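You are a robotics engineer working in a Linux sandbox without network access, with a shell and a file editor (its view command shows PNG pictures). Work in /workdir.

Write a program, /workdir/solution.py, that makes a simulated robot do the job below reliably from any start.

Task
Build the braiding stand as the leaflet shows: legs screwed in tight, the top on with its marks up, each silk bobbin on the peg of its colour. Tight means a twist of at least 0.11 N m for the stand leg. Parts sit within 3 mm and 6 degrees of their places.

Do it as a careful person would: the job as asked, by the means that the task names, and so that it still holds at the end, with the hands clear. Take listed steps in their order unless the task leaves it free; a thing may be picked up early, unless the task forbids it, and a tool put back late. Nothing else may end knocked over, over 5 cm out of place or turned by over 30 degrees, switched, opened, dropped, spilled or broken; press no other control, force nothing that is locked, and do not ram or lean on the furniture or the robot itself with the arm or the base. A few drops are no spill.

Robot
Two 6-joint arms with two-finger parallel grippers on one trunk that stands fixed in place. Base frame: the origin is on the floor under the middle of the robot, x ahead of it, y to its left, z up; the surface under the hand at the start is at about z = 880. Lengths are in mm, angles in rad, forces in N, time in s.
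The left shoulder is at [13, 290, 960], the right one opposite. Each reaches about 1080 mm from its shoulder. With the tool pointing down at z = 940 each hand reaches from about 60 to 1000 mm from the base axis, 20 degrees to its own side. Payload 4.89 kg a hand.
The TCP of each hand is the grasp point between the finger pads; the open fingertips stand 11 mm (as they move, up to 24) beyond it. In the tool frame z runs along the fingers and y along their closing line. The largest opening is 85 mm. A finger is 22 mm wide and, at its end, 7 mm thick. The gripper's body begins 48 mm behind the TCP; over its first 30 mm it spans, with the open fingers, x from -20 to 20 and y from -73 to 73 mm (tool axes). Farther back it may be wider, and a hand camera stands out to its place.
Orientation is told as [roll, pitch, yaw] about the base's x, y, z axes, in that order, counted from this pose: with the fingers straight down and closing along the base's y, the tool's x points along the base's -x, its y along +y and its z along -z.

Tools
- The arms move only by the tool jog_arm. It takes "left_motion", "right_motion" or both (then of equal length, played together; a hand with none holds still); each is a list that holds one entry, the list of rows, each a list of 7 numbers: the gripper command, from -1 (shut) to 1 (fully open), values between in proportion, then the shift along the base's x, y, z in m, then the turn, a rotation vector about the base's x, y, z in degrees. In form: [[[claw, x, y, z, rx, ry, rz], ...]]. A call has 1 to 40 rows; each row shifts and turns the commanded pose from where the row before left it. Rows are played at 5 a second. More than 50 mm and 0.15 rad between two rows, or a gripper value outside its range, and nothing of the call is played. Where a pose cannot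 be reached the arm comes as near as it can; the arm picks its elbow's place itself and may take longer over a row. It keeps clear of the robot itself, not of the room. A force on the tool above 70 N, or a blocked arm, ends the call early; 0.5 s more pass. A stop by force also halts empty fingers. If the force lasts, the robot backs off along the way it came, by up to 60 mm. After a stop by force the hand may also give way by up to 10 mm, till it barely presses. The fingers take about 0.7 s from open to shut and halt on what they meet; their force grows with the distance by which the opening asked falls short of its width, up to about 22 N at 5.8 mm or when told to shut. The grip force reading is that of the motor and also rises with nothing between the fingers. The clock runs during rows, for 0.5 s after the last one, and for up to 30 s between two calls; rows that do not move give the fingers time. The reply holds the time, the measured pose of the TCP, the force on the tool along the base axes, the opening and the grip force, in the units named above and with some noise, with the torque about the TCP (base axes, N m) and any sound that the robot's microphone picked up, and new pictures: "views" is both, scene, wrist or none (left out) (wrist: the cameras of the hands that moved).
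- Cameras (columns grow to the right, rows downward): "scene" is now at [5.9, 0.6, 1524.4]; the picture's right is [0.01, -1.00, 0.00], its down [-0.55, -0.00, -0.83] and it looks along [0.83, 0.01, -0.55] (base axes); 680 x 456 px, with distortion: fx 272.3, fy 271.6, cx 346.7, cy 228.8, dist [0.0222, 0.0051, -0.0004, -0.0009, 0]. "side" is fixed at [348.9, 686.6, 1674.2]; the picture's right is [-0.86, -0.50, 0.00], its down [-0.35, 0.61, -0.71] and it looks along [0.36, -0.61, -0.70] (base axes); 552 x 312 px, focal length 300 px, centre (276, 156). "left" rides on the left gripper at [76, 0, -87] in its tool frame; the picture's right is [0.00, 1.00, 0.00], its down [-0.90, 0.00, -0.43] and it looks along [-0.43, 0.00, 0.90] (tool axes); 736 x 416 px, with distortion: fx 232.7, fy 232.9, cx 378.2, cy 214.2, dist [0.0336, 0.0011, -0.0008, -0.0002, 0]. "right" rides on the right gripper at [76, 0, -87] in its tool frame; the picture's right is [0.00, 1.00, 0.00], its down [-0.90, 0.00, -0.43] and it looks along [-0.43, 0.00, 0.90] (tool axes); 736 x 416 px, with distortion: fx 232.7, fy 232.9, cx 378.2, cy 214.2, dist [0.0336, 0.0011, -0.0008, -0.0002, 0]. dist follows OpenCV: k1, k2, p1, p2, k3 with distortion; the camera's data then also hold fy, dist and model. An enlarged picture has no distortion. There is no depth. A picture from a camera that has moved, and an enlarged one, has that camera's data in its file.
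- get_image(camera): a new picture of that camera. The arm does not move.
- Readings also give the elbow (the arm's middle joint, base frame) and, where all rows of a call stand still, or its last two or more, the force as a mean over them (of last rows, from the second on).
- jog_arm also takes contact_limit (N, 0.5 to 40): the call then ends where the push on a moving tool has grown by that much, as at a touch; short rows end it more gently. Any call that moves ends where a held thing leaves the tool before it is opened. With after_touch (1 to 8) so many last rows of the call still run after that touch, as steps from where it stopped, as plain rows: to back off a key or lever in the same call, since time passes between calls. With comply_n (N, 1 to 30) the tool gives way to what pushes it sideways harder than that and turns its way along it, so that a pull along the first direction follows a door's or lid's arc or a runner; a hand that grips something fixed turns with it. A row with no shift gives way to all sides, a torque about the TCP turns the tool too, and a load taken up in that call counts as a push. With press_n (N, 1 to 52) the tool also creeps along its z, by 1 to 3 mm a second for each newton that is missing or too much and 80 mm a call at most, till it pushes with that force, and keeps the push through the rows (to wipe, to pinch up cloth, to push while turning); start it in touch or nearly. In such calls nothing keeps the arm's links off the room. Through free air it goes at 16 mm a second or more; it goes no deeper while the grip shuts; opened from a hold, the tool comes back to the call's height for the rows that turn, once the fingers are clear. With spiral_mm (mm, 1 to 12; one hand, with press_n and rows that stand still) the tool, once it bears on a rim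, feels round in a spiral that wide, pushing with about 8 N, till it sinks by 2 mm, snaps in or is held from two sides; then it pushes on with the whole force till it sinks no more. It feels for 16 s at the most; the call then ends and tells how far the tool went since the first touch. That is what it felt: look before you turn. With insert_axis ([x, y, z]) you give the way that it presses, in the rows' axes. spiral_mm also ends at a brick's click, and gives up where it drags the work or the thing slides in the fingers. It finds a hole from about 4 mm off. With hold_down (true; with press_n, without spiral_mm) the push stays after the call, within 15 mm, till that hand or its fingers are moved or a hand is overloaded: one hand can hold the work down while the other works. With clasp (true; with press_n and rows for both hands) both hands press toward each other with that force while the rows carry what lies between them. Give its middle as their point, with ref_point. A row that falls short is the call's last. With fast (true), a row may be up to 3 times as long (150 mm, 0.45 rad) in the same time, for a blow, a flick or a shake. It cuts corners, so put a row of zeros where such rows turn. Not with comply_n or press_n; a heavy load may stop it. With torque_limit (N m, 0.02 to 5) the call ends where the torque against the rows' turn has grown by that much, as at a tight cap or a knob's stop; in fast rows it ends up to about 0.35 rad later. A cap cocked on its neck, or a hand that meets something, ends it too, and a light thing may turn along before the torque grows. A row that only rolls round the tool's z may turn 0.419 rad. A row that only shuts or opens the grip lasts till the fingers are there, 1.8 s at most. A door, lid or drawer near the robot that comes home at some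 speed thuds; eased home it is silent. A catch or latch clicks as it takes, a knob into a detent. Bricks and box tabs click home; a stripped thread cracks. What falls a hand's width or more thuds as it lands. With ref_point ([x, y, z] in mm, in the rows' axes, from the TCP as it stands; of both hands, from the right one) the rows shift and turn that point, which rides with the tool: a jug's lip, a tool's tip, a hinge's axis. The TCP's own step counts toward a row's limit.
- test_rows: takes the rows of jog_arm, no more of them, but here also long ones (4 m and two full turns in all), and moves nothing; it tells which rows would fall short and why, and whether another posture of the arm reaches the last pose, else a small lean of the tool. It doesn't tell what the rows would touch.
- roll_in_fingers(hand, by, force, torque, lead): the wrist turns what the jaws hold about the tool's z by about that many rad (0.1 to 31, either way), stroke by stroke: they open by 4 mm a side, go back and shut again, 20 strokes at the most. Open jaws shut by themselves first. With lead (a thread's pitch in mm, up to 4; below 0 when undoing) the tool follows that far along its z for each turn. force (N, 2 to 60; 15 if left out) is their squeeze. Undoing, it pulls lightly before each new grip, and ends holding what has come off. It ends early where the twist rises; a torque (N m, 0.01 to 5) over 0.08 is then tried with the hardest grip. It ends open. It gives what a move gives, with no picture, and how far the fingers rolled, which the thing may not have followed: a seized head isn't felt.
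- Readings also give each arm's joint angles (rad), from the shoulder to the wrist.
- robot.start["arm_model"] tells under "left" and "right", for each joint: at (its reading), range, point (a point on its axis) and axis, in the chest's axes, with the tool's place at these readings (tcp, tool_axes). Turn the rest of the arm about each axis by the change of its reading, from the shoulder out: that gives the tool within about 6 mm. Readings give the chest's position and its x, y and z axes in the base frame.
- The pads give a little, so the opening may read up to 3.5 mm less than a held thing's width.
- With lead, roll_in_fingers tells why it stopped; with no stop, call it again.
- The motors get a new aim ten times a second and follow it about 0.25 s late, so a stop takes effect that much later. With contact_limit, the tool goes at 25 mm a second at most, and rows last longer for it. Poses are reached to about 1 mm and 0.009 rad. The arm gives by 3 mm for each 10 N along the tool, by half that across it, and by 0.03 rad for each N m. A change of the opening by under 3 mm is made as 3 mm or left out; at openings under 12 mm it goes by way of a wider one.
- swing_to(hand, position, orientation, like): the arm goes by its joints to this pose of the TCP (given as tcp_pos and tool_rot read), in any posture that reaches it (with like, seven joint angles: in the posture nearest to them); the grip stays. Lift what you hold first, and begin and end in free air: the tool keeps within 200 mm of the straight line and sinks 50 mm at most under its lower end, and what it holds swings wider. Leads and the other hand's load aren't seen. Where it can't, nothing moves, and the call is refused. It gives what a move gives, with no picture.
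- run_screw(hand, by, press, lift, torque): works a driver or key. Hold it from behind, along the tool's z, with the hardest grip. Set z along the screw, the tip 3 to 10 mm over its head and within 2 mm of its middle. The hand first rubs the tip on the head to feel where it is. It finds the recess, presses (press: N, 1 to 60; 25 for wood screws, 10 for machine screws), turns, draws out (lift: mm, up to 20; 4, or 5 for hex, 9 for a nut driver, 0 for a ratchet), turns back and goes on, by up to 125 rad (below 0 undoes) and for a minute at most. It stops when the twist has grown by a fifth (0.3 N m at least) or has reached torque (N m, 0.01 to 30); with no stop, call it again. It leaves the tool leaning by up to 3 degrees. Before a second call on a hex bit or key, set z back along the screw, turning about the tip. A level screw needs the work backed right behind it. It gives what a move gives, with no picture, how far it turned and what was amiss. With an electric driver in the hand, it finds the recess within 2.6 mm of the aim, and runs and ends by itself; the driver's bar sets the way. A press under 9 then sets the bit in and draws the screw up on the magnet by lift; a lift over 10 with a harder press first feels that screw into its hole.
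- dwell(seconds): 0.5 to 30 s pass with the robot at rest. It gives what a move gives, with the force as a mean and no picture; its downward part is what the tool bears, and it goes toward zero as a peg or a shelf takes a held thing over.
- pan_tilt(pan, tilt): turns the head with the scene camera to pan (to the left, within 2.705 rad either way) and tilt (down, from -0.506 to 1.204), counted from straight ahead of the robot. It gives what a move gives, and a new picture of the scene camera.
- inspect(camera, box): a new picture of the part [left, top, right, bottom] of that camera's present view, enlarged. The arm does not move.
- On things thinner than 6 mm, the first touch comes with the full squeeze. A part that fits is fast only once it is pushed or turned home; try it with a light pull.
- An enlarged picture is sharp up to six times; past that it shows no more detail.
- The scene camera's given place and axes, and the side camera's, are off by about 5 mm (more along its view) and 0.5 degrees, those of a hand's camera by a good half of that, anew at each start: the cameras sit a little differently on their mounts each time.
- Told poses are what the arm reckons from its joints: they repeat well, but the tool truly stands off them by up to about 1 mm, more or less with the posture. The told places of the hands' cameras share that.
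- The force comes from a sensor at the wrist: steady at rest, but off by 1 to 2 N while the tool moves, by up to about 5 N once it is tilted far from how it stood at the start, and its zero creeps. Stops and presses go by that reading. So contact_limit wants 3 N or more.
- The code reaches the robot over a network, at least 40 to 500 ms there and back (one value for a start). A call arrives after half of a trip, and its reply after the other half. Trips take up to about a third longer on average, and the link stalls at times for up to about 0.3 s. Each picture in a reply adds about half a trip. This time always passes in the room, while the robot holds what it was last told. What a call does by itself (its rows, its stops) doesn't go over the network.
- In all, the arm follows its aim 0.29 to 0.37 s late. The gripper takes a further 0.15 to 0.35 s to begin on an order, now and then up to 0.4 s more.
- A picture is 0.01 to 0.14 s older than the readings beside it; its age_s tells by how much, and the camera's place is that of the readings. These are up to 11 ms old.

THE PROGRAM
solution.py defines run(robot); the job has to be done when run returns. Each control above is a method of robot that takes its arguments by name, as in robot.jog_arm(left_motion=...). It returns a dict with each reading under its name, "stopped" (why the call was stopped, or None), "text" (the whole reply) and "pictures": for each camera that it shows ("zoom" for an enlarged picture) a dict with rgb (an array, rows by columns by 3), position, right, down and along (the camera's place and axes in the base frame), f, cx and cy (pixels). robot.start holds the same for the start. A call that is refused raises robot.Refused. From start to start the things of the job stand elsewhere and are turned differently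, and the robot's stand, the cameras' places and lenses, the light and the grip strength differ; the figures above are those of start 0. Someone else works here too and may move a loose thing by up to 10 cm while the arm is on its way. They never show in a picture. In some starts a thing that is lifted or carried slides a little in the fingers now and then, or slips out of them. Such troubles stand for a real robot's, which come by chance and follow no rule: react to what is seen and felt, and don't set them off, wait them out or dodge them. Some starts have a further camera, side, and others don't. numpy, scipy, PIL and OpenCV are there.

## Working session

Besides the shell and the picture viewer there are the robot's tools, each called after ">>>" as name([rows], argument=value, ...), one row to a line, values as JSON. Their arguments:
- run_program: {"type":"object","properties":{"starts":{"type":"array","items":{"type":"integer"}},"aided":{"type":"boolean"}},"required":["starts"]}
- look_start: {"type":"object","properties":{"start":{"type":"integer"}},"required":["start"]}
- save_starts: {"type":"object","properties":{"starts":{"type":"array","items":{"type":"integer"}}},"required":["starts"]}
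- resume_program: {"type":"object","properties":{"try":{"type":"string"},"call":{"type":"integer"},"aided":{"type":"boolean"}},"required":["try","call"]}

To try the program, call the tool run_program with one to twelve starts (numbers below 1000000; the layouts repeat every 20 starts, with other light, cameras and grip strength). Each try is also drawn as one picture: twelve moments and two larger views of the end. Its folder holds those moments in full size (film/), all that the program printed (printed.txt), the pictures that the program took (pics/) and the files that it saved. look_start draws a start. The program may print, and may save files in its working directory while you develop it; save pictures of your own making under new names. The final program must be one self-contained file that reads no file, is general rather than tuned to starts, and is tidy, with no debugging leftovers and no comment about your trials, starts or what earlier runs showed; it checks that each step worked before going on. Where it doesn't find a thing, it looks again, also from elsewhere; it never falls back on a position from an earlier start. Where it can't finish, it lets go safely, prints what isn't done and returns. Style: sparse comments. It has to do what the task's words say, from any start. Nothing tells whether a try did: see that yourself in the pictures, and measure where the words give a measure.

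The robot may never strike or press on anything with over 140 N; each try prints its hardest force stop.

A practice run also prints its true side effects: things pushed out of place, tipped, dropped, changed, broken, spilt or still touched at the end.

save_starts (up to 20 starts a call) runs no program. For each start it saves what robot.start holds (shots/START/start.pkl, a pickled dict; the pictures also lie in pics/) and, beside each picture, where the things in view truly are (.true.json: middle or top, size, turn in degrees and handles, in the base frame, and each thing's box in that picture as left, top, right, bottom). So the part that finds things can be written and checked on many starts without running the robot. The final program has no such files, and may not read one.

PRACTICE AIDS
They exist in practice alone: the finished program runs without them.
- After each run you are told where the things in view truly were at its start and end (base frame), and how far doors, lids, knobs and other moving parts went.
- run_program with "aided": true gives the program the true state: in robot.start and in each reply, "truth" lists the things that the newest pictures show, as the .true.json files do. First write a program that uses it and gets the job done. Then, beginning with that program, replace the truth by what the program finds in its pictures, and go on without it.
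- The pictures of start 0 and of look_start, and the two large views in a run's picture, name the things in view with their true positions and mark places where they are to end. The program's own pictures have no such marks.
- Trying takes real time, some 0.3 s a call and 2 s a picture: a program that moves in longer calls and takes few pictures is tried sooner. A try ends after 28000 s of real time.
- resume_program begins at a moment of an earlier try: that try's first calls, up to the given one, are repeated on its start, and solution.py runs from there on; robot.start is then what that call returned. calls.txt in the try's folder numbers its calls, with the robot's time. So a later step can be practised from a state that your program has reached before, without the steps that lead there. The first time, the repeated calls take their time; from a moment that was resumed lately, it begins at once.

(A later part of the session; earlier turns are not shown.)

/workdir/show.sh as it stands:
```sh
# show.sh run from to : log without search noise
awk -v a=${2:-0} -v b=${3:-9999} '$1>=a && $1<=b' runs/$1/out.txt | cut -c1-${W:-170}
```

>>> run_program(starts=[1,2,3,4,6,7,9,13,16,17,18,19], aided=true)

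```text
start 1: the program ran to its end; ended at 547 s after 244 calls; force stops 0; side effects: none; picture: runs/011_start1/film.png
truly, at the start (base frame, mm): round stand top middle [671.0, 342.0, 901.0], turned 89.0 degrees; silk bobbin middle [737.0, -5.0, 912.0], turned 76.0 degrees; silk bobbin middle [565.0, -138.0, 912.0], turned -125.0 degrees; silk bobbin middle [661.0, 116.0, 912.0], turned 95.0 degrees; silk bobbin middle [738.0, 125.0, 912.0], turned -21.0 degrees; stand leg middle [720.0, -125.0, 988.0], turned -90.0 degrees; stand leg middle [720.0, -185.0, 988.0], turned -90.0 degrees; stand leg middle [720.0, -245.0, 988.0], turned -90.0 degrees; stand leg middle [720.0, -305.0, 988.0], turned -90.0 degrees; bag sealer arm middle [410.0, -784.0, 1020.0], turned to 20.0 degrees (shut 20.0, open 0.0); button packet middle [310.0, -570.0, 883.0], turned -90.0 degrees; bag sealer middle [372.0, -810.0, 927.0], turned -90.0 degrees; bag sealer cord middle [556.0, -704.0, 887.0]; bag sealer plug middle [693.0, -570.0, 965.0], turned -90.0 degrees; braiding stand base middle [552.0, 65.0, 917.0], turned -90.0 degrees; bag sealer timer dial middle [380.0, -930.0, 912.0], turned to 0.0 degrees (shut 0.0, open 210.0)
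truly, at the end (base frame, mm): round stand top middle [553.0, 65.0, 1075.0], turned 90.0 degrees; silk bobbin middle [517.0, 167.0, 936.0], turned 105.0 degrees; silk bobbin middle [589.0, 167.0, 936.0], turned -96.0 degrees; silk bobbin middle [589.0, -37.0, 936.0], turned 65.0 degrees; silk bobbin middle [518.0, -37.0, 936.0], turned 55.0 degrees; stand leg middle [590.0, 102.0, 994.0], turned -11.0 degrees; stand leg middle [516.0, 102.0, 994.0], turned -60.0 degrees; stand leg middle [590.0, 28.0, 994.0], turned -54.0 degrees; stand leg middle [516.0, 28.0, 994.0], turned -53.0 degrees; button packet middle [310.0, -570.0, 883.0], turned -90.0 degrees; bag sealer arm middle [410.0, -784.0, 1020.0], turned to 20.0 degrees (shut 20.0, open 0.0); rubber stamp middle [420.0, 710.0, 919.0], turned -90.0 degrees; repair ticket middle [320.0, 710.0, 881.0], turned -90.0 degrees; gummed tape dispenser lever middle [455.0, 872.0, 1066.0], turned to -0.0 degrees (shut 0.0, open 65.0); bag sealer middle [372.0, -810.0, 927.0], turned -90.0 degrees; bag sealer cord middle [556.0, -704.0, 887.0]
truly, parts that move: bag sealer arm turns from 20 (shut) to 0 (open) degrees: 20 at the start, 20 to 20 on the way, 20 at the end; bag sealer timer dial turns from 0 (shut) to 210 (open) degrees: 0 at the start, 0 to 0 on the way, 0 at the end; gummed tape dispenser lever turns from 0 (shut) to 65 (open) degrees: -0 at the start, -0 to -0 on the way, -0 at the end; packing table top center drawer slides from 0 (shut) to 288 (open) mm: 0 at the start, 0 to 0 on the way, 0 at the end; card embosser roller yoke slides from 0 (shut) to 4 (open) mm: 0 at the start, 0 to 0 on the way, 0 at the end; card embosser lower roller turns from 0 (shut) to 360 (open) degrees: 0 at the start, 0 to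 0 on the way, 0 at the end
The stand is built.
clock 546.2 calls 244 real 3859

start 2: the program ran to its end; ended at 521 s after 243 calls; force stops 0; side effects: none; picture: runs/011_start2/film.png
truly, at the start (base frame, mm): round stand top middle [701.0, 486.0, 901.0], turned 127.0 degrees; silk bobbin middle [573.0, -43.0, 912.0], turned -151.0 degrees; silk bobbin middle [699.0, -81.0, 912.0], turned -127.0 degrees; silk bobbin middle [724.0, 92.0, 912.0], turned -140.0 degrees; silk bobbin middle [849.0, 267.0, 897.0], turned 83.0 degrees; stand leg middle [770.0, -25.0, 988.0], turned -90.0 degrees; stand leg middle [770.0, -85.0, 988.0], turned -90.0 degrees; stand leg middle [770.0, -145.0, 988.0], turned -90.0 degrees; stand leg middle [770.0, -205.0, 988.0], turned -90.0 degrees; braiding stand base middle [602.0, 165.0, 917.0], turned -90.0 degrees; braiding stand board middle [670.0, 165.0, 895.0], turned -90.0 degrees; paste dauber middle [850.0, 420.0, 909.0], turned 90.0 degrees
truly, at the end (base frame, mm): round stand top middle [603.0, 164.0, 1075.0], turned 90.0 degrees; silk bobbin middle [568.0, 266.0, 936.0], turned -121.0 degrees; silk bobbin middle [639.0, 265.0, 936.0], turned -112.0 degrees; silk bobbin middle [639.0, 62.0, 936.0], turned 40.0 degrees; silk bobbin middle [567.0, 62.0, 936.0], turned 33.0 degrees; stand leg middle [640.0, 201.0, 994.0], turned -81.0 degrees; stand leg middle [566.0, 201.0, 994.0], turned -50.0 degrees; stand leg middle [640.0, 127.0, 994.0], turned -8.0 degrees; stand leg middle [566.0, 127.0, 994.0], turned 37.0 degrees; bag sealer arm middle [460.0, -684.0, 1020.0], turned to 20.0 degrees (shut 20.0, open 0.0); button packet middle [360.0, -470.0, 883.0], turned -90.0 degrees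; bag sealer middle [422.0, -710.0, 927.0], turned -90.0 degrees; bag sealer cord middle [606.0, -604.0, 887.0]; repair ticket middle [370.0, 810.0, 881.0], turned -90.0 degrees; bag sealer timer dial middle [430.0, -830.0, 912.0], turned to 0.0 degrees (shut 0.0, open 210.0); rubber stamp middle [470.0, 810.0, 919.0], turned -90.0 degrees
truly, parts that move: bag sealer arm turns from 20 (shut) to 0 (open) degrees: 20 at the start, 20 to 20 on the way, 20 at the end; packing table top center drawer slides from 0 (shut) to 288 (open) mm: 0 at the start, 0 to 0 on the way, 0 at the end; button press die tray slides from 0 (shut) to 85 (open) mm: 0 at the start, 0 to 0 on the way, 0 at the end; button press lever turns from -55 (shut) to -5 (open) degrees: -55 at the start, -55 to -55 on the way, -55 at the end; card embosser roller yoke slides from 0 (shut) to 4 (open) mm: 0 at the start, 0 to 0 on the way, 0 at the end; card embosser lower roller turns from 0 (shut) to 360 (open) degrees: 0 at the start, 0 to 0 on the way, 0 at the end; bag sealer timer dial turns from 0 (shut) to 210 (open) degrees: 0 at the start, 0 to 0 on the way, 0 at the end
The stand is built.
clock 521.0 calls 243 real 3329

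start 3: the program ran to its end; ended at 577 s after 236 calls; force stops 0; side effects: none; picture: runs/011_start3/film.png
truly, at the start (base frame, mm): round stand top middle [620.0, 326.0, 901.0], turned -14.0 degrees; silk bobbin middle [663.0, 88.0, 912.0], turned -23.0 degrees; silk bobbin middle [667.0, -120.0, 912.0], turned -12.0 degrees; silk bobbin middle [757.0, 197.0, 912.0], turned -77.0 degrees; silk bobbin middle [671.0, 159.0, 912.0], turned 91.0 degrees; stand leg middle [720.0, -125.0, 988.0], turned -90.0 degrees; stand leg middle [720.0, -185.0, 988.0], turned -90.0 degrees; stand leg middle [720.0, -245.0, 988.0], turned -90.0 degrees; stand leg middle [720.0, -305.0, 988.0], turned -90.0 degrees; braiding stand base middle [552.0, 65.0, 917.0], turned -90.0 degrees; braiding stand board middle [620.0, 65.0, 895.0], turned -90.0 degrees; paste dauber middle [800.0, 320.0, 909.0], turned 90.0 degrees; paste pot middle [810.0, 400.0, 894.0], turned -90.0 degrees
truly, at the end (base frame, mm): round stand top middle [551.0, 62.0, 1075.0], turned 0.0 degrees; silk bobbin middle [515.0, 164.0, 936.0], turned -65.0 degrees; silk bobbin middle [587.0, 164.0, 936.0], turned -57.0 degrees; silk bobbin middle [588.0, -40.0, 936.0], turned 33.0 degrees; silk bobbin middle [516.0, -40.0, 936.0], turned 151.0 degrees; stand leg middle [588.0, 99.0, 994.0], turned -10.0 degrees; stand leg middle [514.0, 99.0, 994.0], turned 38.0 degrees; stand leg middle [588.0, 25.0, 994.0], turned 6.0 degrees; stand leg middle [514.0, 25.0, 994.0], turned -52.0 degrees; button packet middle [310.0, -570.0, 883.0], turned -90.0 degrees; bag sealer arm middle [410.0, -784.0, 1020.0], turned to 20.0 degrees (shut 20.0, open 0.0); rubber stamp middle [420.0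, 710.0, 919.0], turned -90.0 degrees; repair ticket middle [320.0, 710.0, 881.0], turned -90.0 degrees; gummed tape dispenser lever middle [455.0, 872.0, 1066.0], turned to -0.0 degrees (shut 0.0, open 65.0); bag sealer middle [372.0, -810.0, 927.0], turned -90.0 degrees; bag sealer cord middle [556.0, -704.0, 887.0]
truly, parts that move: bag sealer arm turns from 20 (shut) to 0 (open) degrees: 20 at the start, 20 to 20 on the way, 20 at the end; gummed tape dispenser lever turns from 0 (shut) to 65 (open) degrees: -0 at the start, -0 to -0 on the way, -0 at the end; packing table top center drawer slides from 0 (shut) to 288 (open) mm: 0 at the start, 0 to 0 on the way, 0 at the end
Trouble: the red bobbin slipped out of the fingers
The stand is built.
clock 576.1 calls 236 real 3814

start 4: the program ran to its end; ended at 476 s after 226 calls; force stops 0; side effects: none; picture: runs/011_start4/film.png
truly, at the start (base frame, mm): round stand top middle [663.0, 331.0, 901.0], turned -158.0 degrees; silk bobbin middle [766.0, -122.0, 912.0], turned 125.0 degrees; silk bobbin middle [693.0, -222.0, 912.0], turned -130.0 degrees; silk bobbin middle [762.0, 84.0, 912.0], turned 132.0 degrees; silk bobbin middle [753.0, -23.0, 912.0], turned 178.0 degrees; stand leg middle [770.0, -175.0, 988.0], turned -90.0 degrees; stand leg middle [770.0, -235.0, 988.0], turned -90.0 degrees; stand leg middle [770.0, -295.0, 988.0], turned -90.0 degrees; stand leg middle [770.0, -355.0, 988.0], turned -90.0 degrees; braiding stand base middle [602.0, 15.0, 917.0], turned -90.0 degrees; braiding stand board middle [670.0, 15.0, 895.0], turned -90.0 degrees; paste dauber middle [850.0, 270.0, 909.0], turned 90.0 degrees
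truly, at the end (base frame, mm): round stand top middle [602.0, 14.0, 1075.0], turned -180.0 degrees; silk bobbin middle [566.0, 116.0, 936.0], turned 5.0 degrees; silk bobbin middle [638.0, 116.0, 936.0], turned 91.0 degrees; silk bobbin middle [638.0, -88.0, 936.0], turned 131.0 degrees; silk bobbin middle [566.0, -88.0, 936.0], turned 177.0 degrees; stand leg middle [639.0, 51.0, 994.0], turned -21.0 degrees; stand leg middle [565.0, 51.0, 994.0], turned -9.0 degrees; stand leg middle [639.0, -23.0, 994.0], turned 7.0 degrees; stand leg middle [565.0, -23.0, 994.0], turned -56.0 degrees; button packet middle [360.0, -620.0, 883.0], turned -90.0 degrees; repair ticket middle [370.0, 660.0, 881.0], turned -90.0 degrees; rubber stamp middle [470.0, 660.0, 919.0], turned -90.0 degrees; gummed tape dispenser lever middle [505.0, 822.0, 1066.0], turned to -0.0 degrees (shut 0.0, open 65.0); bag sealer arm middle [460.0, -834.0, 1020.0], turned to 20.0 degrees (shut 20.0, open 0.0)
truly, parts that move: gummed tape dispenser lever turns from 0 (shut) to 65 (open) degrees: -0 at the start, -0 to -0 on the way, -0 at the end; packing table top center drawer slides from 0 (shut) to 288 (open) mm: 0 at the start, 0 to 0 on the way, 0 at the end; bag sealer arm turns from 20 (shut) to 0 (open) degrees: 20 at the start, 20 to 20 on the way, 20 at the end
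The stand is built.
clock 475.9 calls 226 real 3167

start 6: the program ran to its end; ended at 521 s after 231 calls; force stops 0; side effects: none; picture: runs/011_start6/film.png
truly, at the start (base frame, mm): round stand top middle [689.0, 471.0, 901.0], turned -92.0 degrees; silk bobbin middle [803.0, 33.0, 912.0], turned -88.0 degrees; silk bobbin middle [676.0, -93.0, 912.0], turned 60.0 degrees; silk bobbin middle [736.0, 297.0, 912.0], turned -153.0 degrees; silk bobbin middle [735.0, 124.0, 912.0], turned 162.0 degrees; stand leg middle [770.0, -25.0, 988.0], turned -90.0 degrees; stand leg middle [770.0, -85.0, 988.0], turned -90.0 degrees; stand leg middle [770.0, -145.0, 988.0], turned -90.0 degrees; stand leg middle [770.0, -205.0, 988.0], turned -90.0 degrees; braiding stand base middle [602.0, 165.0, 917.0], turned -90.0 degrees; braiding stand board middle [670.0, 165.0, 895.0], turned -90.0 degrees
truly, at the end (base frame, mm): round stand top middle [600.0, 166.0, 1075.0], turned -90.0 degrees; silk bobbin middle [565.0, 268.0, 936.0], turned -175.0 degrees; silk bobbin middle [636.0, 268.0, 936.0], turned 90.0 degrees; silk bobbin middle [637.0, 64.0, 936.0], turned -85.0 degrees; silk bobbin middle [565.0, 64.0, 936.0], turned 147.0 degrees; stand leg middle [637.0, 203.0, 994.0], turned -83.0 degrees; stand leg middle [563.0, 203.0, 994.0], turned -52.0 degrees; stand leg middle [637.0, 129.0, 994.0], turned -8.0 degrees; stand leg middle [563.0, 129.0, 994.0], turned 7.0 degrees; bag sealer arm middle [460.0, -684.0, 1020.0], turned to 20.0 degrees (shut 20.0, open 0.0); button packet middle [360.0, -470.0, 883.0], turned -90.0 degrees; bag sealer middle [422.0, -710.0, 927.0], turned -90.0 degrees; bag sealer cord middle [606.0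, -604.0, 887.0]; repair ticket middle [370.0, 810.0, 881.0], turned -90.0 degrees; bag sealer timer dial middle [430.0, -830.0, 912.0], turned to 0.0 degrees (shut 0.0, open 210.0); rubber stamp middle [470.0, 810.0, 919.0], turned -90.0 degrees
truly, parts that move: bag sealer arm turns from 20 (shut) to 0 (open) degrees: 20 at the start, 20 to 20 on the way, 20 at the end; packing table top center drawer slides from 0 (shut) to 288 (open) mm: 0 at the start, 0 to 0 on the way, 0 at the end; button press die tray slides from 0 (shut) to 85 (open) mm: 0 at the start, 0 to 0 on the way, 0 at the end; button press lever turns from -55 (shut) to -5 (open) degrees: -55 at the start, -55 to -55 on the way, -55 at the end; bag sealer timer dial turns from 0 (shut) to 210 (open) degrees: 0 at the start, 0 to 0 on the way, 0 at the end
The stand is built.
clock 520.2 calls 231 real 3518

start 7: the program ran to its end; ended at 552 s after 222 calls; force stops 0; side effects: none; picture: runs/011_start7/film.png
truly, at the start (base frame, mm): round stand top middle [671.0, 354.0, 901.0], turned 3.0 degrees; silk bobbin middle [778.0, 29.0, 912.0], turned -77.0 degrees; silk bobbin middle [704.0, -147.0, 912.0], turned 95.0 degrees; silk bobbin middle [773.0, 174.0, 912.0], turned 78.0 degrees; silk bobbin middle [708.0, 63.0, 912.0], turned -91.0 degrees; stand leg middle [770.0, -75.0, 988.0], turned -90.0 degrees; stand leg middle [770.0, -135.0, 988.0], turned -90.0 degrees; stand leg middle [770.0, -195.0, 988.0], turned -90.0 degrees; stand leg middle [770.0, -255.0, 988.0], turned -90.0 degrees; braiding stand base middle [602.0, 115.0, 917.0], turned -90.0 degrees; braiding stand board middle [670.0, 115.0, 895.0], turned -90.0 degrees
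truly, at the end (base frame, mm): round stand top middle [603.0, 114.0, 1075.0], turned 0.0 degrees; silk bobbin middle [567.0, 217.0, 936.0], turned -46.0 degrees; silk bobbin middle [639.0, 216.0, 936.0], turned 25.0 degrees; silk bobbin middle [638.0, 13.0, 936.0], turned 93.0 degrees; silk bobbin middle [566.0, 13.0, 936.0], turned 103.0 degrees; stand leg middle [639.0, 152.0, 994.0], turned -24.0 degrees; stand leg middle [565.0, 152.0, 994.0], turned -6.0 degrees; stand leg middle [639.0, 78.0, 994.0], turned -22.0 degrees; stand leg middle [565.0, 78.0, 994.0], turned -24.0 degrees; bag sealer arm middle [460.0, -734.0, 1020.0], turned to 20.0 degrees (shut 20.0, open 0.0); button packet middle [360.0, -520.0, 883.0], turned -90.0 degrees; bag sealer middle [422.0, -760.0, 927.0], turned -90.0 degrees; repair ticket middle [370.0, 760.0, 881.0], turned -90.0 degrees; rubber stamp middle [470.0, 760.0, 919.0], turned -90.0 degrees; bag sealer cord middle [606.0, -654.0, 887.0]
truly, parts that move: bag sealer arm turns from 20 (shut) to 0 (open) degrees: 20 at the start, 20 to 20 on the way, 20 at the end; packing table top center drawer slides from 0 (shut) to 288 (open) mm: 0 at the start, 0 to 0 on the way, 0 at the end; button press lever turns from -55 (shut) to -5 (open) degrees: -55 at the start, -55 to -55 on the way, -55 at the end; card embosser roller yoke slides from 0 (shut) to 4 (open) mm: 0 at the start, 0 to 0 on the way, 0 at the end
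The stand is built.
clock 551.4 calls 222 real 3816

start 9: the program ran to its end; ended at 475 s after 201 calls; force stops 0; side effects: none; picture: runs/011_start9/film.png
truly, at the start (base frame, mm): round stand top middle [580.0, 348.0, 901.0], turned 121.0 degrees; silk bobbin middle [665.0, -78.0, 912.0], turned -46.0 degrees; silk bobbin middle [650.0, -231.0, 912.0], turned 90.0 degrees; silk bobbin middle [659.0, 91.0, 912.0], turned -134.0 degrees; silk bobbin middle [718.0, 218.0, 912.0], turned -78.0 degrees; stand leg middle [720.0, -125.0, 988.0], turned -90.0 degrees; stand leg middle [720.0, -185.0, 988.0], turned -90.0 degrees; stand leg middle [720.0, -245.0, 988.0], turned -90.0 degrees; stand leg middle [720.0, -305.0, 988.0], turned -90.0 degrees; braiding stand base middle [552.0, 65.0, 917.0], turned -90.0 degrees; braiding stand board middle [620.0, 65.0, 895.0], turned -90.0 degrees; leaflet middle [880.0, -78.0, 1013.0], turned -90.0 degrees
truly, at the end (base frame, mm): round stand top middle [706.0, 222.0, 934.0], turned 112.0 degrees; silk bobbin middle [665.0, -78.0, 912.0], turned -46.0 degrees; silk bobbin middle [650.0, -231.0, 912.0], turned 90.0 degrees; silk bobbin middle [659.0, 91.0, 912.0], turned -134.0 degrees; silk bobbin middle [720.0, 219.0, 912.0], turned -80.0 degrees; stand leg middle [588.0, 102.0, 994.0], turned -8.0 degrees; stand leg middle [514.0, 102.0, 994.0], turned 6.0 degrees; stand leg middle [589.0, 28.0, 994.0], turned 8.0 degrees; stand leg middle [515.0, 28.0, 994.0], turned -24.0 degrees; button packet middle [310.0, -570.0, 883.0], turned -90.0 degrees; bag sealer arm middle [410.0, -784.0, 1020.0], turned to 20.0 degrees (shut 20.0, open 0.0); rubber stamp middle [420.0, 710.0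, 919.0], turned -90.0 degrees; repair ticket middle [320.0, 710.0, 881.0], turned -90.0 degrees; gummed tape dispenser lever middle [455.0, 872.0, 1066.0], turned to -0.0 degrees (shut 0.0, open 65.0); bag sealer middle [372.0, -810.0, 927.0], turned -90.0 degrees; bag sealer cord middle [556.0, -704.0, 887.0]
truly, parts that move: bag sealer arm turns from 20 (shut) to 0 (open) degrees: 20 at the start, 20 to 20 on the way, 20 at the end; gummed tape dispenser lever turns from 0 (shut) to 65 (open) degrees: -0 at the start, -0 to -0 on the way, -0 at the end; packing table top center drawer slides from 0 (shut) to 288 (open) mm: 0 at the start, 0 to 0 on the way, 0 at the end
Trouble: the top slipped out of the fingers
Trouble: the left hand fell short: stopped in row 7 (left hand): the arm was blocked; the commanded pose is now the measured one
Trouble: the left hand fell short: stopped in row 2 (left hand): the arm was blocked; the commanded pose is now the measured one
Trouble: no hand can bring the top to its place
Trouble: no hand can bring the top to its place
, line 1507, in run
    job.build()
    ~~~~~~~~~^^
  File "solution.py", line 1494, in build
    if not (self.top.done or self.persist(self.fit, self.top, seats_at(Z * 168.0, 4))):
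                             ~~~~~~~~~~~~^^^^^^^^^^^^^^^^^^^^^^^^^^^^^^^^^^^^^^^^^^^^
  File "solution.py", line 1479, in persist
    self.note(trouble)
    ~~~~~~~~~^^^^^^^^^
  File "solution.py", line 1564, in g
    if _S['notes'] > LIMIT: say('ABORT', *a); raise RuntimeError('too many troubles')
                                              ^^^^^^^^^^^^^^^^^^^^^^^^^^^^^^^^^^^^^^^
RuntimeError: too many troubles

clock 469.8 calls 201 real 3158

start 13: the program ran to its end; ended at 550 s after 226 calls; force stops 0; side effects: none; picture: runs/011_start13/film.png
truly, at the start (base frame, mm): round stand top middle [636.0, 328.0, 901.0], turned -175.0 degrees; silk bobbin middle [598.0, -234.0, 912.0], turned 160.0 degrees; silk bobbin middle [615.0, -103.0, 912.0], turned -170.0 degrees; silk bobbin middle [739.0, 2.0, 912.0], turned -76.0 degrees; silk bobbin middle [681.0, 148.0, 912.0], turned 83.0 degrees; stand leg middle [720.0, -125.0, 988.0], turned -90.0 degrees; stand leg middle [720.0, -185.0, 988.0], turned -90.0 degrees; stand leg middle [720.0, -245.0, 988.0], turned -90.0 degrees; stand leg middle [720.0, -305.0, 988.0], turned -90.0 degrees; braiding stand base middle [552.0, 65.0, 917.0], turned -90.0 degrees; braiding stand board middle [620.0, 65.0, 895.0], turned -90.0 degrees; paste dauber middle [800.0, 320.0, 909.0], turned 90.0 degrees; leaflet middle [880.0, -78.0, 1013.0], turned -90.0 degrees; paste pot middle [810.0, 400.0, 894.0], turned -90.0 degrees
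truly, at the end (base frame, mm): round stand top middle [550.0, 64.0, 1075.0], turned 180.0 degrees; silk bobbin middle [515.0, 166.0, 936.0], turned 115.0 degrees; silk bobbin middle [587.0, 167.0, 936.0], turned 9.0 degrees; silk bobbin middle [586.0, -37.0, 936.0], turned -46.0 degrees; silk bobbin middle [514.0, -37.0, 936.0], turned 158.0 degrees; stand leg middle [588.0, 102.0, 994.0], turned -8.0 degrees; stand leg middle [514.0, 102.0, 994.0], turned 5.0 degrees; stand leg middle [588.0, 28.0, 994.0], turned 8.0 degrees; stand leg middle [514.0, 28.0, 994.0], turned -54.0 degrees; button packet middle [310.0, -570.0, 883.0], turned -90.0 degrees; bag sealer arm middle [410.0, -784.0, 1020.0], turned to 20.0 degrees (shut 20.0, open 0.0); rubber stamp middle [420.0, 710.0, 919.0], turned -90.0 degrees; repair ticket middle [320.0, 710.0, 881.0], turned -90.0 degrees; bag sealer middle [372.0, -810.0, 927.0], turned -90.0 degrees; bag sealer cord middle [556.0, -704.0, 887.0]; bag sealer plug middle [693.0, -570.0, 965.0], turned -90.0 degrees
truly, parts that move: bag sealer arm turns from 20 (shut) to 0 (open) degrees: 20 at the start, 20 to 20 on the way, 20 at the end; packing table top center drawer slides from 0 (shut) to 288 (open) mm: 0 at the start, 0 to 0 on the way, 0 at the end; card embosser roller yoke slides from 0 (shut) to 4 (open) mm: 0 at the start, 0 to 0 on the way, 0 at the end; card embosser lower roller turns from 0 (shut) to 360 (open) degrees: 0 at the start, 0 to 0 on the way, 0 at the end
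The stand is built.
clock 549.1 calls 226 real 3654

start 16: the program ran to its end; ended at 510 s after 240 calls; force stops 0; side effects: none; picture: runs/011_start16/film.png
truly, at the start (base frame, mm): round stand top middle [708.0, 396.0, 901.0], turned -111.0 degrees; silk bobbin middle [667.0, -210.0, 912.0], turned -98.0 degrees; silk bobbin middle [612.0, -123.0, 912.0], turned 128.0 degrees; silk bobbin middle [794.0, 77.0, 912.0], turned 149.0 degrees; silk bobbin middle [849.0, 167.0, 897.0], turned -89.0 degrees; stand leg middle [770.0, -125.0, 988.0], turned -90.0 degrees; stand leg middle [770.0, -185.0, 988.0], turned -90.0 degrees; stand leg middle [770.0, -245.0, 988.0], turned -90.0 degrees; stand leg middle [770.0, -305.0, 988.0], turned -90.0 degrees; braiding stand base middle [602.0, 65.0, 917.0], turned -90.0 degrees; braiding stand board middle [670.0, 65.0, 895.0], turned -90.0 degrees; paste dauber middle [850.0, 320.0, 909.0], turned 90.0 degrees
truly, at the end (base frame, mm): round stand top middle [602.0, 64.0, 1075.0], turned 180.0 degrees; silk bobbin middle [566.0, 166.0, 936.0], turned -175.0 degrees; silk bobbin middle [638.0, 166.0, 936.0], turned 156.0 degrees; silk bobbin middle [638.0, -38.0, 936.0], turned 147.0 degrees; silk bobbin middle [565.0, -38.0, 936.0], turned 128.0 degrees; stand leg middle [639.0, 101.0, 994.0], turned -21.0 degrees; stand leg middle [565.0, 101.0, 994.0], turned -21.0 degrees; stand leg middle [638.0, 27.0, 994.0], turned 10.0 degrees; stand leg middle [564.0, 27.0, 994.0], turned -21.0 degrees; button packet middle [360.0, -570.0, 883.0], turned -90.0 degrees; bag sealer arm middle [460.0, -784.0, 1020.0], turned to 20.0 degrees (shut 20.0, open 0.0); repair ticket middle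 [370.0, 710.0, 881.0], turned -90.0 degrees; rubber stamp middle [470.0, 710.0, 919.0], turned -90.0 degrees; gummed tape dispenser lever middle [505.0, 872.0, 1066.0], turned to -0.0 degrees (shut 0.0, open 65.0); bag sealer middle [422.0, -810.0, 927.0], turned -90.0 degrees
truly, parts that move: gummed tape dispenser lever turns from 0 (shut) to 65 (open) degrees: -0 at the start, -0 to -0 on the way, -0 at the end; bag sealer arm turns from 20 (shut) to 0 (open) degrees: 20 at the start, 20 to 20 on the way, 20 at the end; packing table top center drawer slides from 0 (shut) to 288 (open) mm: 0 at the start, 0 to 0 on the way, 0 at the end; button press ram slides from 0 (shut) to 44 (open) mm: -0 at the start, -0 to -0 on the way, -0 at the end; card embosser roller yoke slides from 0 (shut) to 4 (open) mm: 0 at the start, 0 to 0 on the way, 0 at the end; card embosser roller turns from 0 (shut) to 360 (open) degrees: 0 at the start, 0 to 0 on the way, 0 at the end; card embosser lower roller turns from 0 (shut) to 360 (open) degrees: 0 at the start, 0 to 0 on the way, 0 at the end
The stand is built.
clock 509.7 calls 240 real 3331

start 17: the program ran to its end; ended at 602 s after 229 calls; force stops 0; side effects: none; picture: runs/011_start17/film.png
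truly, at the start (base frame, mm): round stand top middle [639.0, 496.0, 901.0], turned -69.0 degrees; silk bobbin middle [661.0, 30.0, 912.0], turned -46.0 degrees; silk bobbin middle [663.0, -42.0, 912.0], turned 77.0 degrees; silk bobbin middle [757.0, 330.0, 912.0], turned 80.0 degrees; silk bobbin middle [691.0, 125.0, 912.0], turned -54.0 degrees; stand leg middle [720.0, -25.0, 988.0], turned -90.0 degrees; stand leg middle [720.0, -85.0, 988.0], turned -90.0 degrees; stand leg middle [720.0, -145.0, 988.0], turned -90.0 degrees; stand leg middle [720.0, -205.0, 988.0], turned -90.0 degrees; braiding stand base middle [552.0, 165.0, 917.0], turned -90.0 degrees; braiding stand board middle [620.0, 165.0, 895.0], turned -90.0 degrees; paste dauber middle [800.0, 420.0, 909.0], turned 90.0 degrees
truly, at the end (base frame, mm): round stand top middle [552.0, 165.0, 1075.0], turned -90.0 degrees; silk bobbin middle [515.0, 267.0, 936.0], turned -1.0 degrees; silk bobbin middle [587.0, 267.0, 936.0], turned 107.0 degrees; silk bobbin middle [588.0, 64.0, 936.0], turned -175.0 degrees; silk bobbin middle [515.0, 63.0, 936.0], turned 97.0 degrees; stand leg middle [588.0, 203.0, 994.0], turned -48.0 degrees; stand leg middle [514.0, 203.0, 994.0], turned -53.0 degrees; stand leg middle [588.0, 129.0, 994.0], turned -5.0 degrees; stand leg middle [514.0, 129.0, 994.0], turned 36.0 degrees; bag sealer arm middle [410.0, -684.0, 1020.0], turned to 20.0 degrees (shut 20.0, open 0.0); button packet middle [310.0, -470.0, 883.0], turned -90.0 degrees; bag sealer middle [372.0, -710.0, 927.0], turned -90.0 degrees; bag sealer cord middle [556.0, -604.0, 887.0]; rubber stamp middle [420.0, 810.0, 919.0], turned -90.0 degrees; bag sealer timer dial middle [380.0, -830.0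, 912.0], turned to 0.0 degrees (shut 0.0, open 210.0); bag sealer plug middle [693.0, -470.0, 965.0], turned -90.0 degrees
truly, parts that move: bag sealer arm turns from 20 (shut) to 0 (open) degrees: 20 at the start, 20 to 20 on the way, 20 at the end; packing table top center drawer slides from 0 (shut) to 288 (open) mm: 0 at the start, 0 to 0 on the way, 0 at the end; button press lever turns from -55 (shut) to -5 (open) degrees: -55 at the start, -55 to -55 on the way, -55 at the end; button press die tray slides from 0 (shut) to 85 (open) mm: 0 at the start, 0 to 0 on the way, 0 at the end; bag sealer timer dial turns from 0 (shut) to 210 (open) degrees: 0 at the start, 0 to 0 on the way, 0 at the end
The stand is built.
clock 600.7 calls 229 real 3900

start 18: the program ran to its end; ended at 488 s after 223 calls; force stops 0; side effects: none; picture: runs/011_start18/film.png
truly, at the start (base frame, mm): round stand top middle [726.0, 353.0, 901.0], turned 166.0 degrees; silk bobbin middle [793.0, -5.0, 912.0], turned -90.0 degrees; silk bobbin middle [717.0, -259.0, 912.0], turned -59.0 degrees; silk bobbin middle [713.0, 35.0, 912.0], turned 29.0 degrees; silk bobbin middle [739.0, -102.0, 912.0], turned 35.0 degrees; stand leg middle [770.0, -175.0, 988.0], turned -90.0 degrees; stand leg middle [770.0, -235.0, 988.0], turned -90.0 degrees; stand leg middle [770.0, -295.0, 988.0], turned -90.0 degrees; stand leg middle [770.0, -355.0, 988.0], turned -90.0 degrees; braiding stand base middle [602.0, 15.0, 917.0], turned -90.0 degrees; braiding stand board middle [670.0, 15.0, 895.0], turned -90.0 degrees
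truly, at the end (base frame, mm): round stand top middle [602.0, 15.0, 1075.0], turned -180.0 degrees; silk bobbin middle [565.0, 118.0, 936.0], turned -175.0 degrees; silk bobbin middle [637.0, 117.0, 936.0], turned -119.0 degrees; silk bobbin middle [638.0, -86.0, 936.0], turned -120.0 degrees; silk bobbin middle [566.0, -87.0, 936.0], turned 30.0 degrees; stand leg middle [638.0, 53.0, 994.0], turned -23.0 degrees; stand leg middle [564.0, 52.0, 994.0], turned -5.0 degrees; stand leg middle [638.0, -21.0, 994.0], turned -9.0 degrees; stand leg middle [564.0, -22.0, 994.0], turned -58.0 degrees; button packet middle [360.0, -620.0, 883.0], turned -90.0 degrees; repair ticket middle [370.0, 660.0, 881.0], turned -90.0 degrees; rubber stamp middle [470.0, 660.0, 919.0], turned -90.0 degrees; gummed tape dispenser lever middle [505.0, 822.0, 1066.0], turned to -0.0 degrees (shut 0.0, open 65.0); bag sealer arm middle [460.0, -834.0, 1020.0], turned to 20.0 degrees (shut 20.0, open 0.0)
truly, parts that move: bag sealer arm turns from 20 (shut) to 0 (open) degrees: 20 at the start, 20 to 20 on the way, 20 at the end; gummed tape dispenser lever turns from 0 (shut) to 65 (open) degrees: -0 at the start, -0 to -0 on the way, -0 at the end; packing table top center drawer slides from 0 (shut) to 288 (open) mm: 0 at the start, 0 to 0 on the way, 0 at the end; button press ram slides from 0 (shut) to 44 (open) mm: -0 at the start, -0 to -0 on the way, -0 at the end; card embosser roller yoke slides from 0 (shut) to 4 (open) mm: 0 at the start, 0 to 0 on the way, 0 at the end; card embosser lower roller turns from 0 (shut) to 360 (open) degrees: 0 at the start, 0 to 0 on the way, 0 at the end
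The stand is built.
clock 487.4 calls 223 real 3412

start 19: the program ran to its end; ended at 567 s after 258 calls; force stops 0; side effects: none; picture: runs/011_start19/film.png
truly, at the start (base frame, mm): round stand top middle [699.0, 353.0, 901.0], turned -156.0 degrees; silk bobbin middle [858.0, 143.0, 897.0], turned -85.0 degrees; silk bobbin middle [679.0, -280.0, 912.0], turned 96.0 degrees; silk bobbin middle [617.0, -168.0, 912.0], turned 47.0 degrees; silk bobbin middle [663.0, 190.0, 912.0], turned 6.0 degrees; stand leg middle [770.0, -175.0, 988.0], turned -90.0 degrees; stand leg middle [770.0, -235.0, 988.0], turned -90.0 degrees; stand leg middle [770.0, -295.0, 988.0], turned -90.0 degrees; stand leg middle [770.0, -355.0, 988.0], turned -90.0 degrees; braiding stand base middle [602.0, 15.0, 917.0], turned -90.0 degrees; braiding stand board middle [670.0, 15.0, 895.0], turned -90.0 degrees
truly, at the end (base frame, mm): round stand top middle [603.0, 13.0, 1075.0], turned 180.0 degrees; silk bobbin middle [568.0, 114.0, 936.0], turned 75.0 degrees; silk bobbin middle [640.0, 114.0, 936.0], turned 49.0 degrees; silk bobbin middle [640.0, -90.0, 936.0], turned 62.0 degrees; silk bobbin middle [568.0, -90.0, 936.0], turned 80.0 degrees; stand leg middle [640.0, 49.0, 994.0], turned -21.0 degrees; stand leg middle [566.0, 49.0, 994.0], turned -9.0 degrees; stand leg middle [640.0, -25.0, 994.0], turned 12.0 degrees; stand leg middle [566.0, -25.0, 994.0], turned -57.0 degrees; button packet middle [360.0, -620.0, 883.0], turned -90.0 degrees; repair ticket middle [370.0, 660.0, 881.0], turned -90.0 degrees; rubber stamp middle [470.0, 660.0, 919.0], turned -90.0 degrees; gummed tape dispenser lever middle [505.0, 822.0, 1066.0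], turned to -0.0 degrees (shut 0.0, open 65.0); bag sealer arm middle [460.0, -834.0, 1020.0], turned to 20.0 degrees (shut 20.0, open 0.0)
truly, parts that move: gummed tape dispenser lever turns from 0 (shut) to 65 (open) degrees: -0 at the start, -0 to -0 on the way, -0 at the end; packing table top center drawer slides from 0 (shut) to 288 (open) mm: 0 at the start, 0 to 0 on the way, 0 at the end; card embosser roller turns from 0 (shut) to 360 (open) degrees: 0 at the start, 0 to 0 on the way, 0 at the end; card embosser roller yoke slides from 0 (shut) to 4 (open) mm: 0 at the start, 0 to 0 on the way, 0 at the end; card embosser lower roller turns from 0 (shut) to 360 (open) degrees: 0 at the start, 0 to 0 on the way, 0 at the end; bag sealer arm turns from 20 (shut) to 0 (open) degrees: 20 at the start, 20 to 20 on the way, 20 at the end
The stand is built.
clock 566.3 calls 258 real 3787
```

```bash
cd /workdir; grep -n 'FIT top' runs/011_start9/out.txt | head -2; W=190 sh show.sh 011_start9 145 210 | grep -v -e 'locate.* 0\.[0-4][0-9] moved'
```

```text
292: 148  385.1 FIT top
427: 192  465.1 FIT top
 145  383.4     jog r 2 [ 514.5   28.  1041.6] q1.46 F [1.  0.  0.2] Tz 0.0 w 44.4  
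 146  385.1     jog r 4 [ 514.5   28.4 1119.8] q1.46 F [ 0.7  0.6 -0.6] Tz 0.0 w 44.4  
 148  385.1   SIGHT_BASE
 148  385.1       locate base 0.88 moved 0.4 [552.1  64.8 917.4] tilt 0.0 yaw 0.2 ERR [ 0.1 -0.2  0.4] (tilt 0 yaw -90.0)
 148  385.1       locate leg 0.83 moved 0.3 [515.5  27.5 994.3] tilt 0.1 yaw 0.2 ERR [ 0.5 -0.5  0.3] (tilt 0 yaw -24.0)
 148  385.1 FIT top
 148  385.1   TAKE top
 148  385.1   PICK top
 149  390.5     jog r 14 [ 329.  -520.  1199.8] q-0.84 F [0.8 0.9 0.6] Tz -0.02 w 44.4  
 150  393.3     jog l 9 [548.9 315.9 953. ] q-0.85 F [-0.1  0.3  0.2] Tz 0.01 w 72.4  
 150  393.3   SIGHT left top
 151  393.3       locate top 0.91 moved 2.3 [580.9 347.1 900.3] tilt 0.1 yaw 30.2 ERR [ 0.9 -0.9 -0.7] (tilt 0 yaw 121.0)
 152  396.9     jog l 10 [547.7 313.5 916.7] q-0.84 F [-0.5  0.3  0.6] Tz 0.01 w 72.4  
 153  396.9       locate top 0.89 moved 0.1 [581.  347.  900.4] tilt 0.0 yaw 30.4 ERR [ 1.  -1.  -0.6] (tilt 0 yaw 121.0)
 154  400.2     jog l 2 [547.5 313.6 917. ] q-0.84 F [-1.5  0.6  0.3] Tz 0.06 w 54.4  
 154  400.2    picked left lean 0 grip [ 0.04 47.29  7.66]
 155  402.2     jog l 5 [547.9 313.6 958.9] q-0.84 F [-0.4  0.5 -1.6] Tz -0.02 w 54.4  
 155  402.2   SIGHT_LOAD left
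 156  402.2       locate top 0.91 moved 2.0 [582.3 345.4 942. ] tilt 0.4 yaw 28.9 ERR [ 0.3 -1.6 -1. ] (tilt 0 yaw 119.0)
 156  402.2    grip [-1.76 46.55  7.91] [-0.  0. -1.]
 156  402.2   SET_DOWN left base
 156  402.2   SIGHT_LEGS left
 157  406.1     jog l 13 [ 681.3  136.8 1093.7] q-0.73 F [-0.6  0.3  0.2] Tz -0.01 w 0.0 stopped in row 10 (left hand): the held thing left the tool; the commanded pose is now the ['heard: t
 158  407.9 NOTE the top slipped out of the fingers
 158  407.9   RETREAT
 159  410.1     jog l 2 [ 681.3  136.8 1093.7] q-0.73 F [-0.5  0.5 -0.1] Tz 0.0 w 43.6  
 160  411.9     jog l 4 [ 681.3  136.9 1143.5] q-0.73 F [-0.2  0.1 -0.9] Tz -0.01 w 43.6  
 160  411.9   FIND top
 161  411.9       locate top 0.51 moved 7.0 [701.3 215.6 895.9] tilt 22.1 yaw 22.6 ERR [ -4.7  -6.4 -38.1] (tilt 27 yaw 112.0)
 162  416.2     jog l 12 [ 329.6  519.5 1200. ] q-0.84 F [-0.8  0.7 -0.6] Tz -0.01 w 43.6  
 166  416.2       locate top 0.55 moved 7.2 [715.9 234.1 901.9] tilt 0.0 yaw 36.0 ERR [  9.9  12.1 -32.1] (tilt 27 yaw 112.0)
 166  416.2       locate top 0.52 moved 9.1 [714.4 229.8 909.1] tilt 12.4 yaw 30.9 ERR [  8.4   7.8 -24.9] (tilt 27 yaw 112.0)
 167  416.2       locate top 0.71 moved 16.3 [726.6 229.7 913.3] tilt 24.9 yaw 29.1 ERR [ 20.6   7.7 -20.7] (tilt 27 yaw 112.0)
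 167  416.2       locate top 0.52 moved 14.6 [715.6 228.6 911.5] tilt 15.4 yaw 29.4 ERR [  9.6   6.6 -22.5] (tilt 27 yaw 112.0)
 174  431.6     jog l 11 [ 609.   162.1 1157.8] q0.24 F [-0.9  0.8  0.6] Tz -0.06 w 43.6  
 176  434.1     jog l 2 [ 628.2   90.3 1158.7] q0.35 F [-1.   0.4  0.5] Tz -0.02 w 43.6  
 178  437.7     jog l 6 [ 628.2  360.5 1158.2] q-0.15 F [-1.   0.4  1.3] Tz -0.01 w 43.6  
 179  437.7       locate top 0.53 moved 0.9 [ 811.7 -274.9  888.7] tilt 0.0 yaw 1.0 ERR [ 105.7 -496.9  -45.3] (tilt 27 yaw 112.0)
 179  437.7       locate top 0.53 moved 2.6 [ 811.5 -275.9  891.3] tilt 4.2 yaw 1.7 ERR [ 105.5 -497.9  -42.7] (tilt 27 yaw 112.0)
 180  441.4     jog l 9 [ 338.6   90.2 1157.6] q0.67 F [-1.1  0.4  0.1] Tz 0.0 w 43.6  
 181  441.4       locate top 0.53 moved 2.6 [692.2 140.9 902. ] tilt 0.0 yaw 2.0 ERR [-13.8 -81.1 -32. ] (tilt 27 yaw 112.0)
 181  441.4       locate top 0.58 moved 1.6 [689.4 141.4 901.2] tilt 4.2 yaw 0.7 ERR [-16.6 -80.6 -32.8] (tilt 27 yaw 112.0)
 181  441.4       locate top 0.60 moved 8.8 [586.7 171.8 927.4] tilt 34.2 yaw -21.3 ERR [-119.3  -50.2   -6.6] (tilt 27 yaw 112.0)
 181  441.4       locate top 0.50 moved 1.2 [659.4 141.  901.2] tilt 0.0 yaw -13.0 ERR [-46.6 -81.  -32.8] (tilt 27 yaw 112.0)
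 181  441.4       locate top 0.53 moved 4.9 [662.1 142.6 904.8] tilt 17.6 yaw -5.8 ERR [-43.9 -79.4 -29.2] (tilt 27 yaw 112.0)
 182  445.1     jog l 6 [ 338.2  360.  1158.2] q-0.45 F [-1.2 -0.3  0.9] Tz 0.01 w 43.6  
 183  445.1       locate top 0.51 moved 5.6 [814.3 167.5 889.1] tilt 0.0 yaw 9.0 ERR [108.3 -54.5 -44.9] (tilt 27 yaw 112.0)
 183  445.1       locate top 0.62 moved 5.7 [814.1 167.  886.6] tilt 7.9 yaw -8.5 ERR [108.1 -55.  -47.4] (tilt 27 yaw 112.0)
 184  447.8     jog l 4 [ 329.8  519.8 1200. ] q-0.84 F [-0.4  0.7  0.2] Tz 0.02 w 43.6  
 185  451.1     jog r 11 [ 628.4 -180.2 1157.7] q0.20 F [ 1.9  0.1 -0.8] Tz -0.02 w 44.4  
 186  451.1       locate top 0.61 moved 11.2 [746.6 290.1 897.1] tilt 12.2 yaw -45.2 ERR [ 40.6  68.1 -36.9] (tilt 27 yaw 112.0)
 187  454.7     jog r 7 [ 338.3 -180.  1157.9] q0.44 F [ 2.2  0.2 -1.3] Tz -0.02 w 44.4  
 188  454.7       locate top 0.51 moved 20.6 [510.9 -28.  932.8] tilt 22.2 yaw -54.0 ERR [-195.1 -250.    -1.2] (tilt 27 yaw 112.0)
 188  454.7       locate top 0.51 moved 15.9 [518.  -27.6 924.7] tilt 25.5 yaw 31.7 ERR [-188.  -249.6   -9.3] (tilt 27 yaw 112.0)
 189  458.5     jog r 8 [ 329.8 -519.2 1200.1] q-0.85 F [ 1.4  0.1 -0.3] Tz 0.02 w 44.4  
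 190  461.0     jog l 8 [ 628.5  630.  1157.9] q-0.64 F [-1.3  0.   0.5] Tz 0.01 w 43.6  
 192  465.1     jog l 7 [ 348.4  630.4 1158.1] q-1.33 F [-1.5  0.7  0.2] Tz -0.04 w 43.6 stopped in row 7 (left hand): the arm was blocked; the commanded pose is now the measured  ['the left
 192  465.1 NOTE the left hand fell short: stopped in row 7 (left hand): the arm was blocked; the commanded pose is now the measured one
 192  465.1   RETREAT
 192  465.1 FIT top
 192  465.1   FIND top
 193  465.1       locate top 0.53 moved 7.2 [500.2 185.1 921.2] tilt 13.3 yaw -21.7 ERR [-205.8  -36.9  -12.8] (tilt 27 yaw 112.0)
 194  467.1     jog l 4 [ 347.2  629.5 1158.4] q-1.33 F [-0.5  0.4  0.3] Tz -0.02 w 43.6 stopped in row 2 (left hand): the arm was blocked; the commanded pose is now the measured  ['the left
 194  467.1 NOTE the left hand fell short: stopped in row 2 (left hand): the arm was blocked; the commanded pose is now the measured one
 194  467.1   RETREAT
 194  467.1 FIT top
 194  467.1   FIND top
 196  469.8     jog l 4 [ 329.2  520.5 1199.9] q-0.84 F [-0.7  0.8  0.2] Tz 0.0 w 43.6  ['the left upper arm leant on something, up to 32 N', 'stops so far: 2']
 197  469.8       locate top 0.52 moved 26.4 [710.  222.1 926.4] tilt 29.8 yaw 29.6 ERR [ 4.   0.1 -7.6] (tilt 27 yaw 112.0)
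 200  469.8       locate top 0.53 moved 7.7 [716.7 233.7 901.6] tilt 0.0 yaw 35.0 ERR [ 10.7  11.7 -32.4] (tilt 27 yaw 112.0)
 201  469.8       locate top 0.83 moved 29.3 [710.3 223.6 929.8] tilt 26.9 yaw 28.9 ERR [ 4.3  1.6 -4.2] (tilt 27 yaw 112.0)
 201  469.8       locate top 0.68 moved 13.1 [732.  231.8 907.5] tilt 24.0 yaw 29.3 ERR [ 26.    9.8 -26.5] (tilt 27 yaw 112.0)
 201  469.8 NOTE no hand can bring the top to its place
 201  469.8   RETREAT
 201  469.8 FIT top
 201  469.8 NOTE no hand can bring the top to its place
 201  469.8   RETREAT
 201  469.8 FIT top
 201  469.8 ABORT no hand can bring the top to its place
 201  469.8 Traceback (most recent call last):
```

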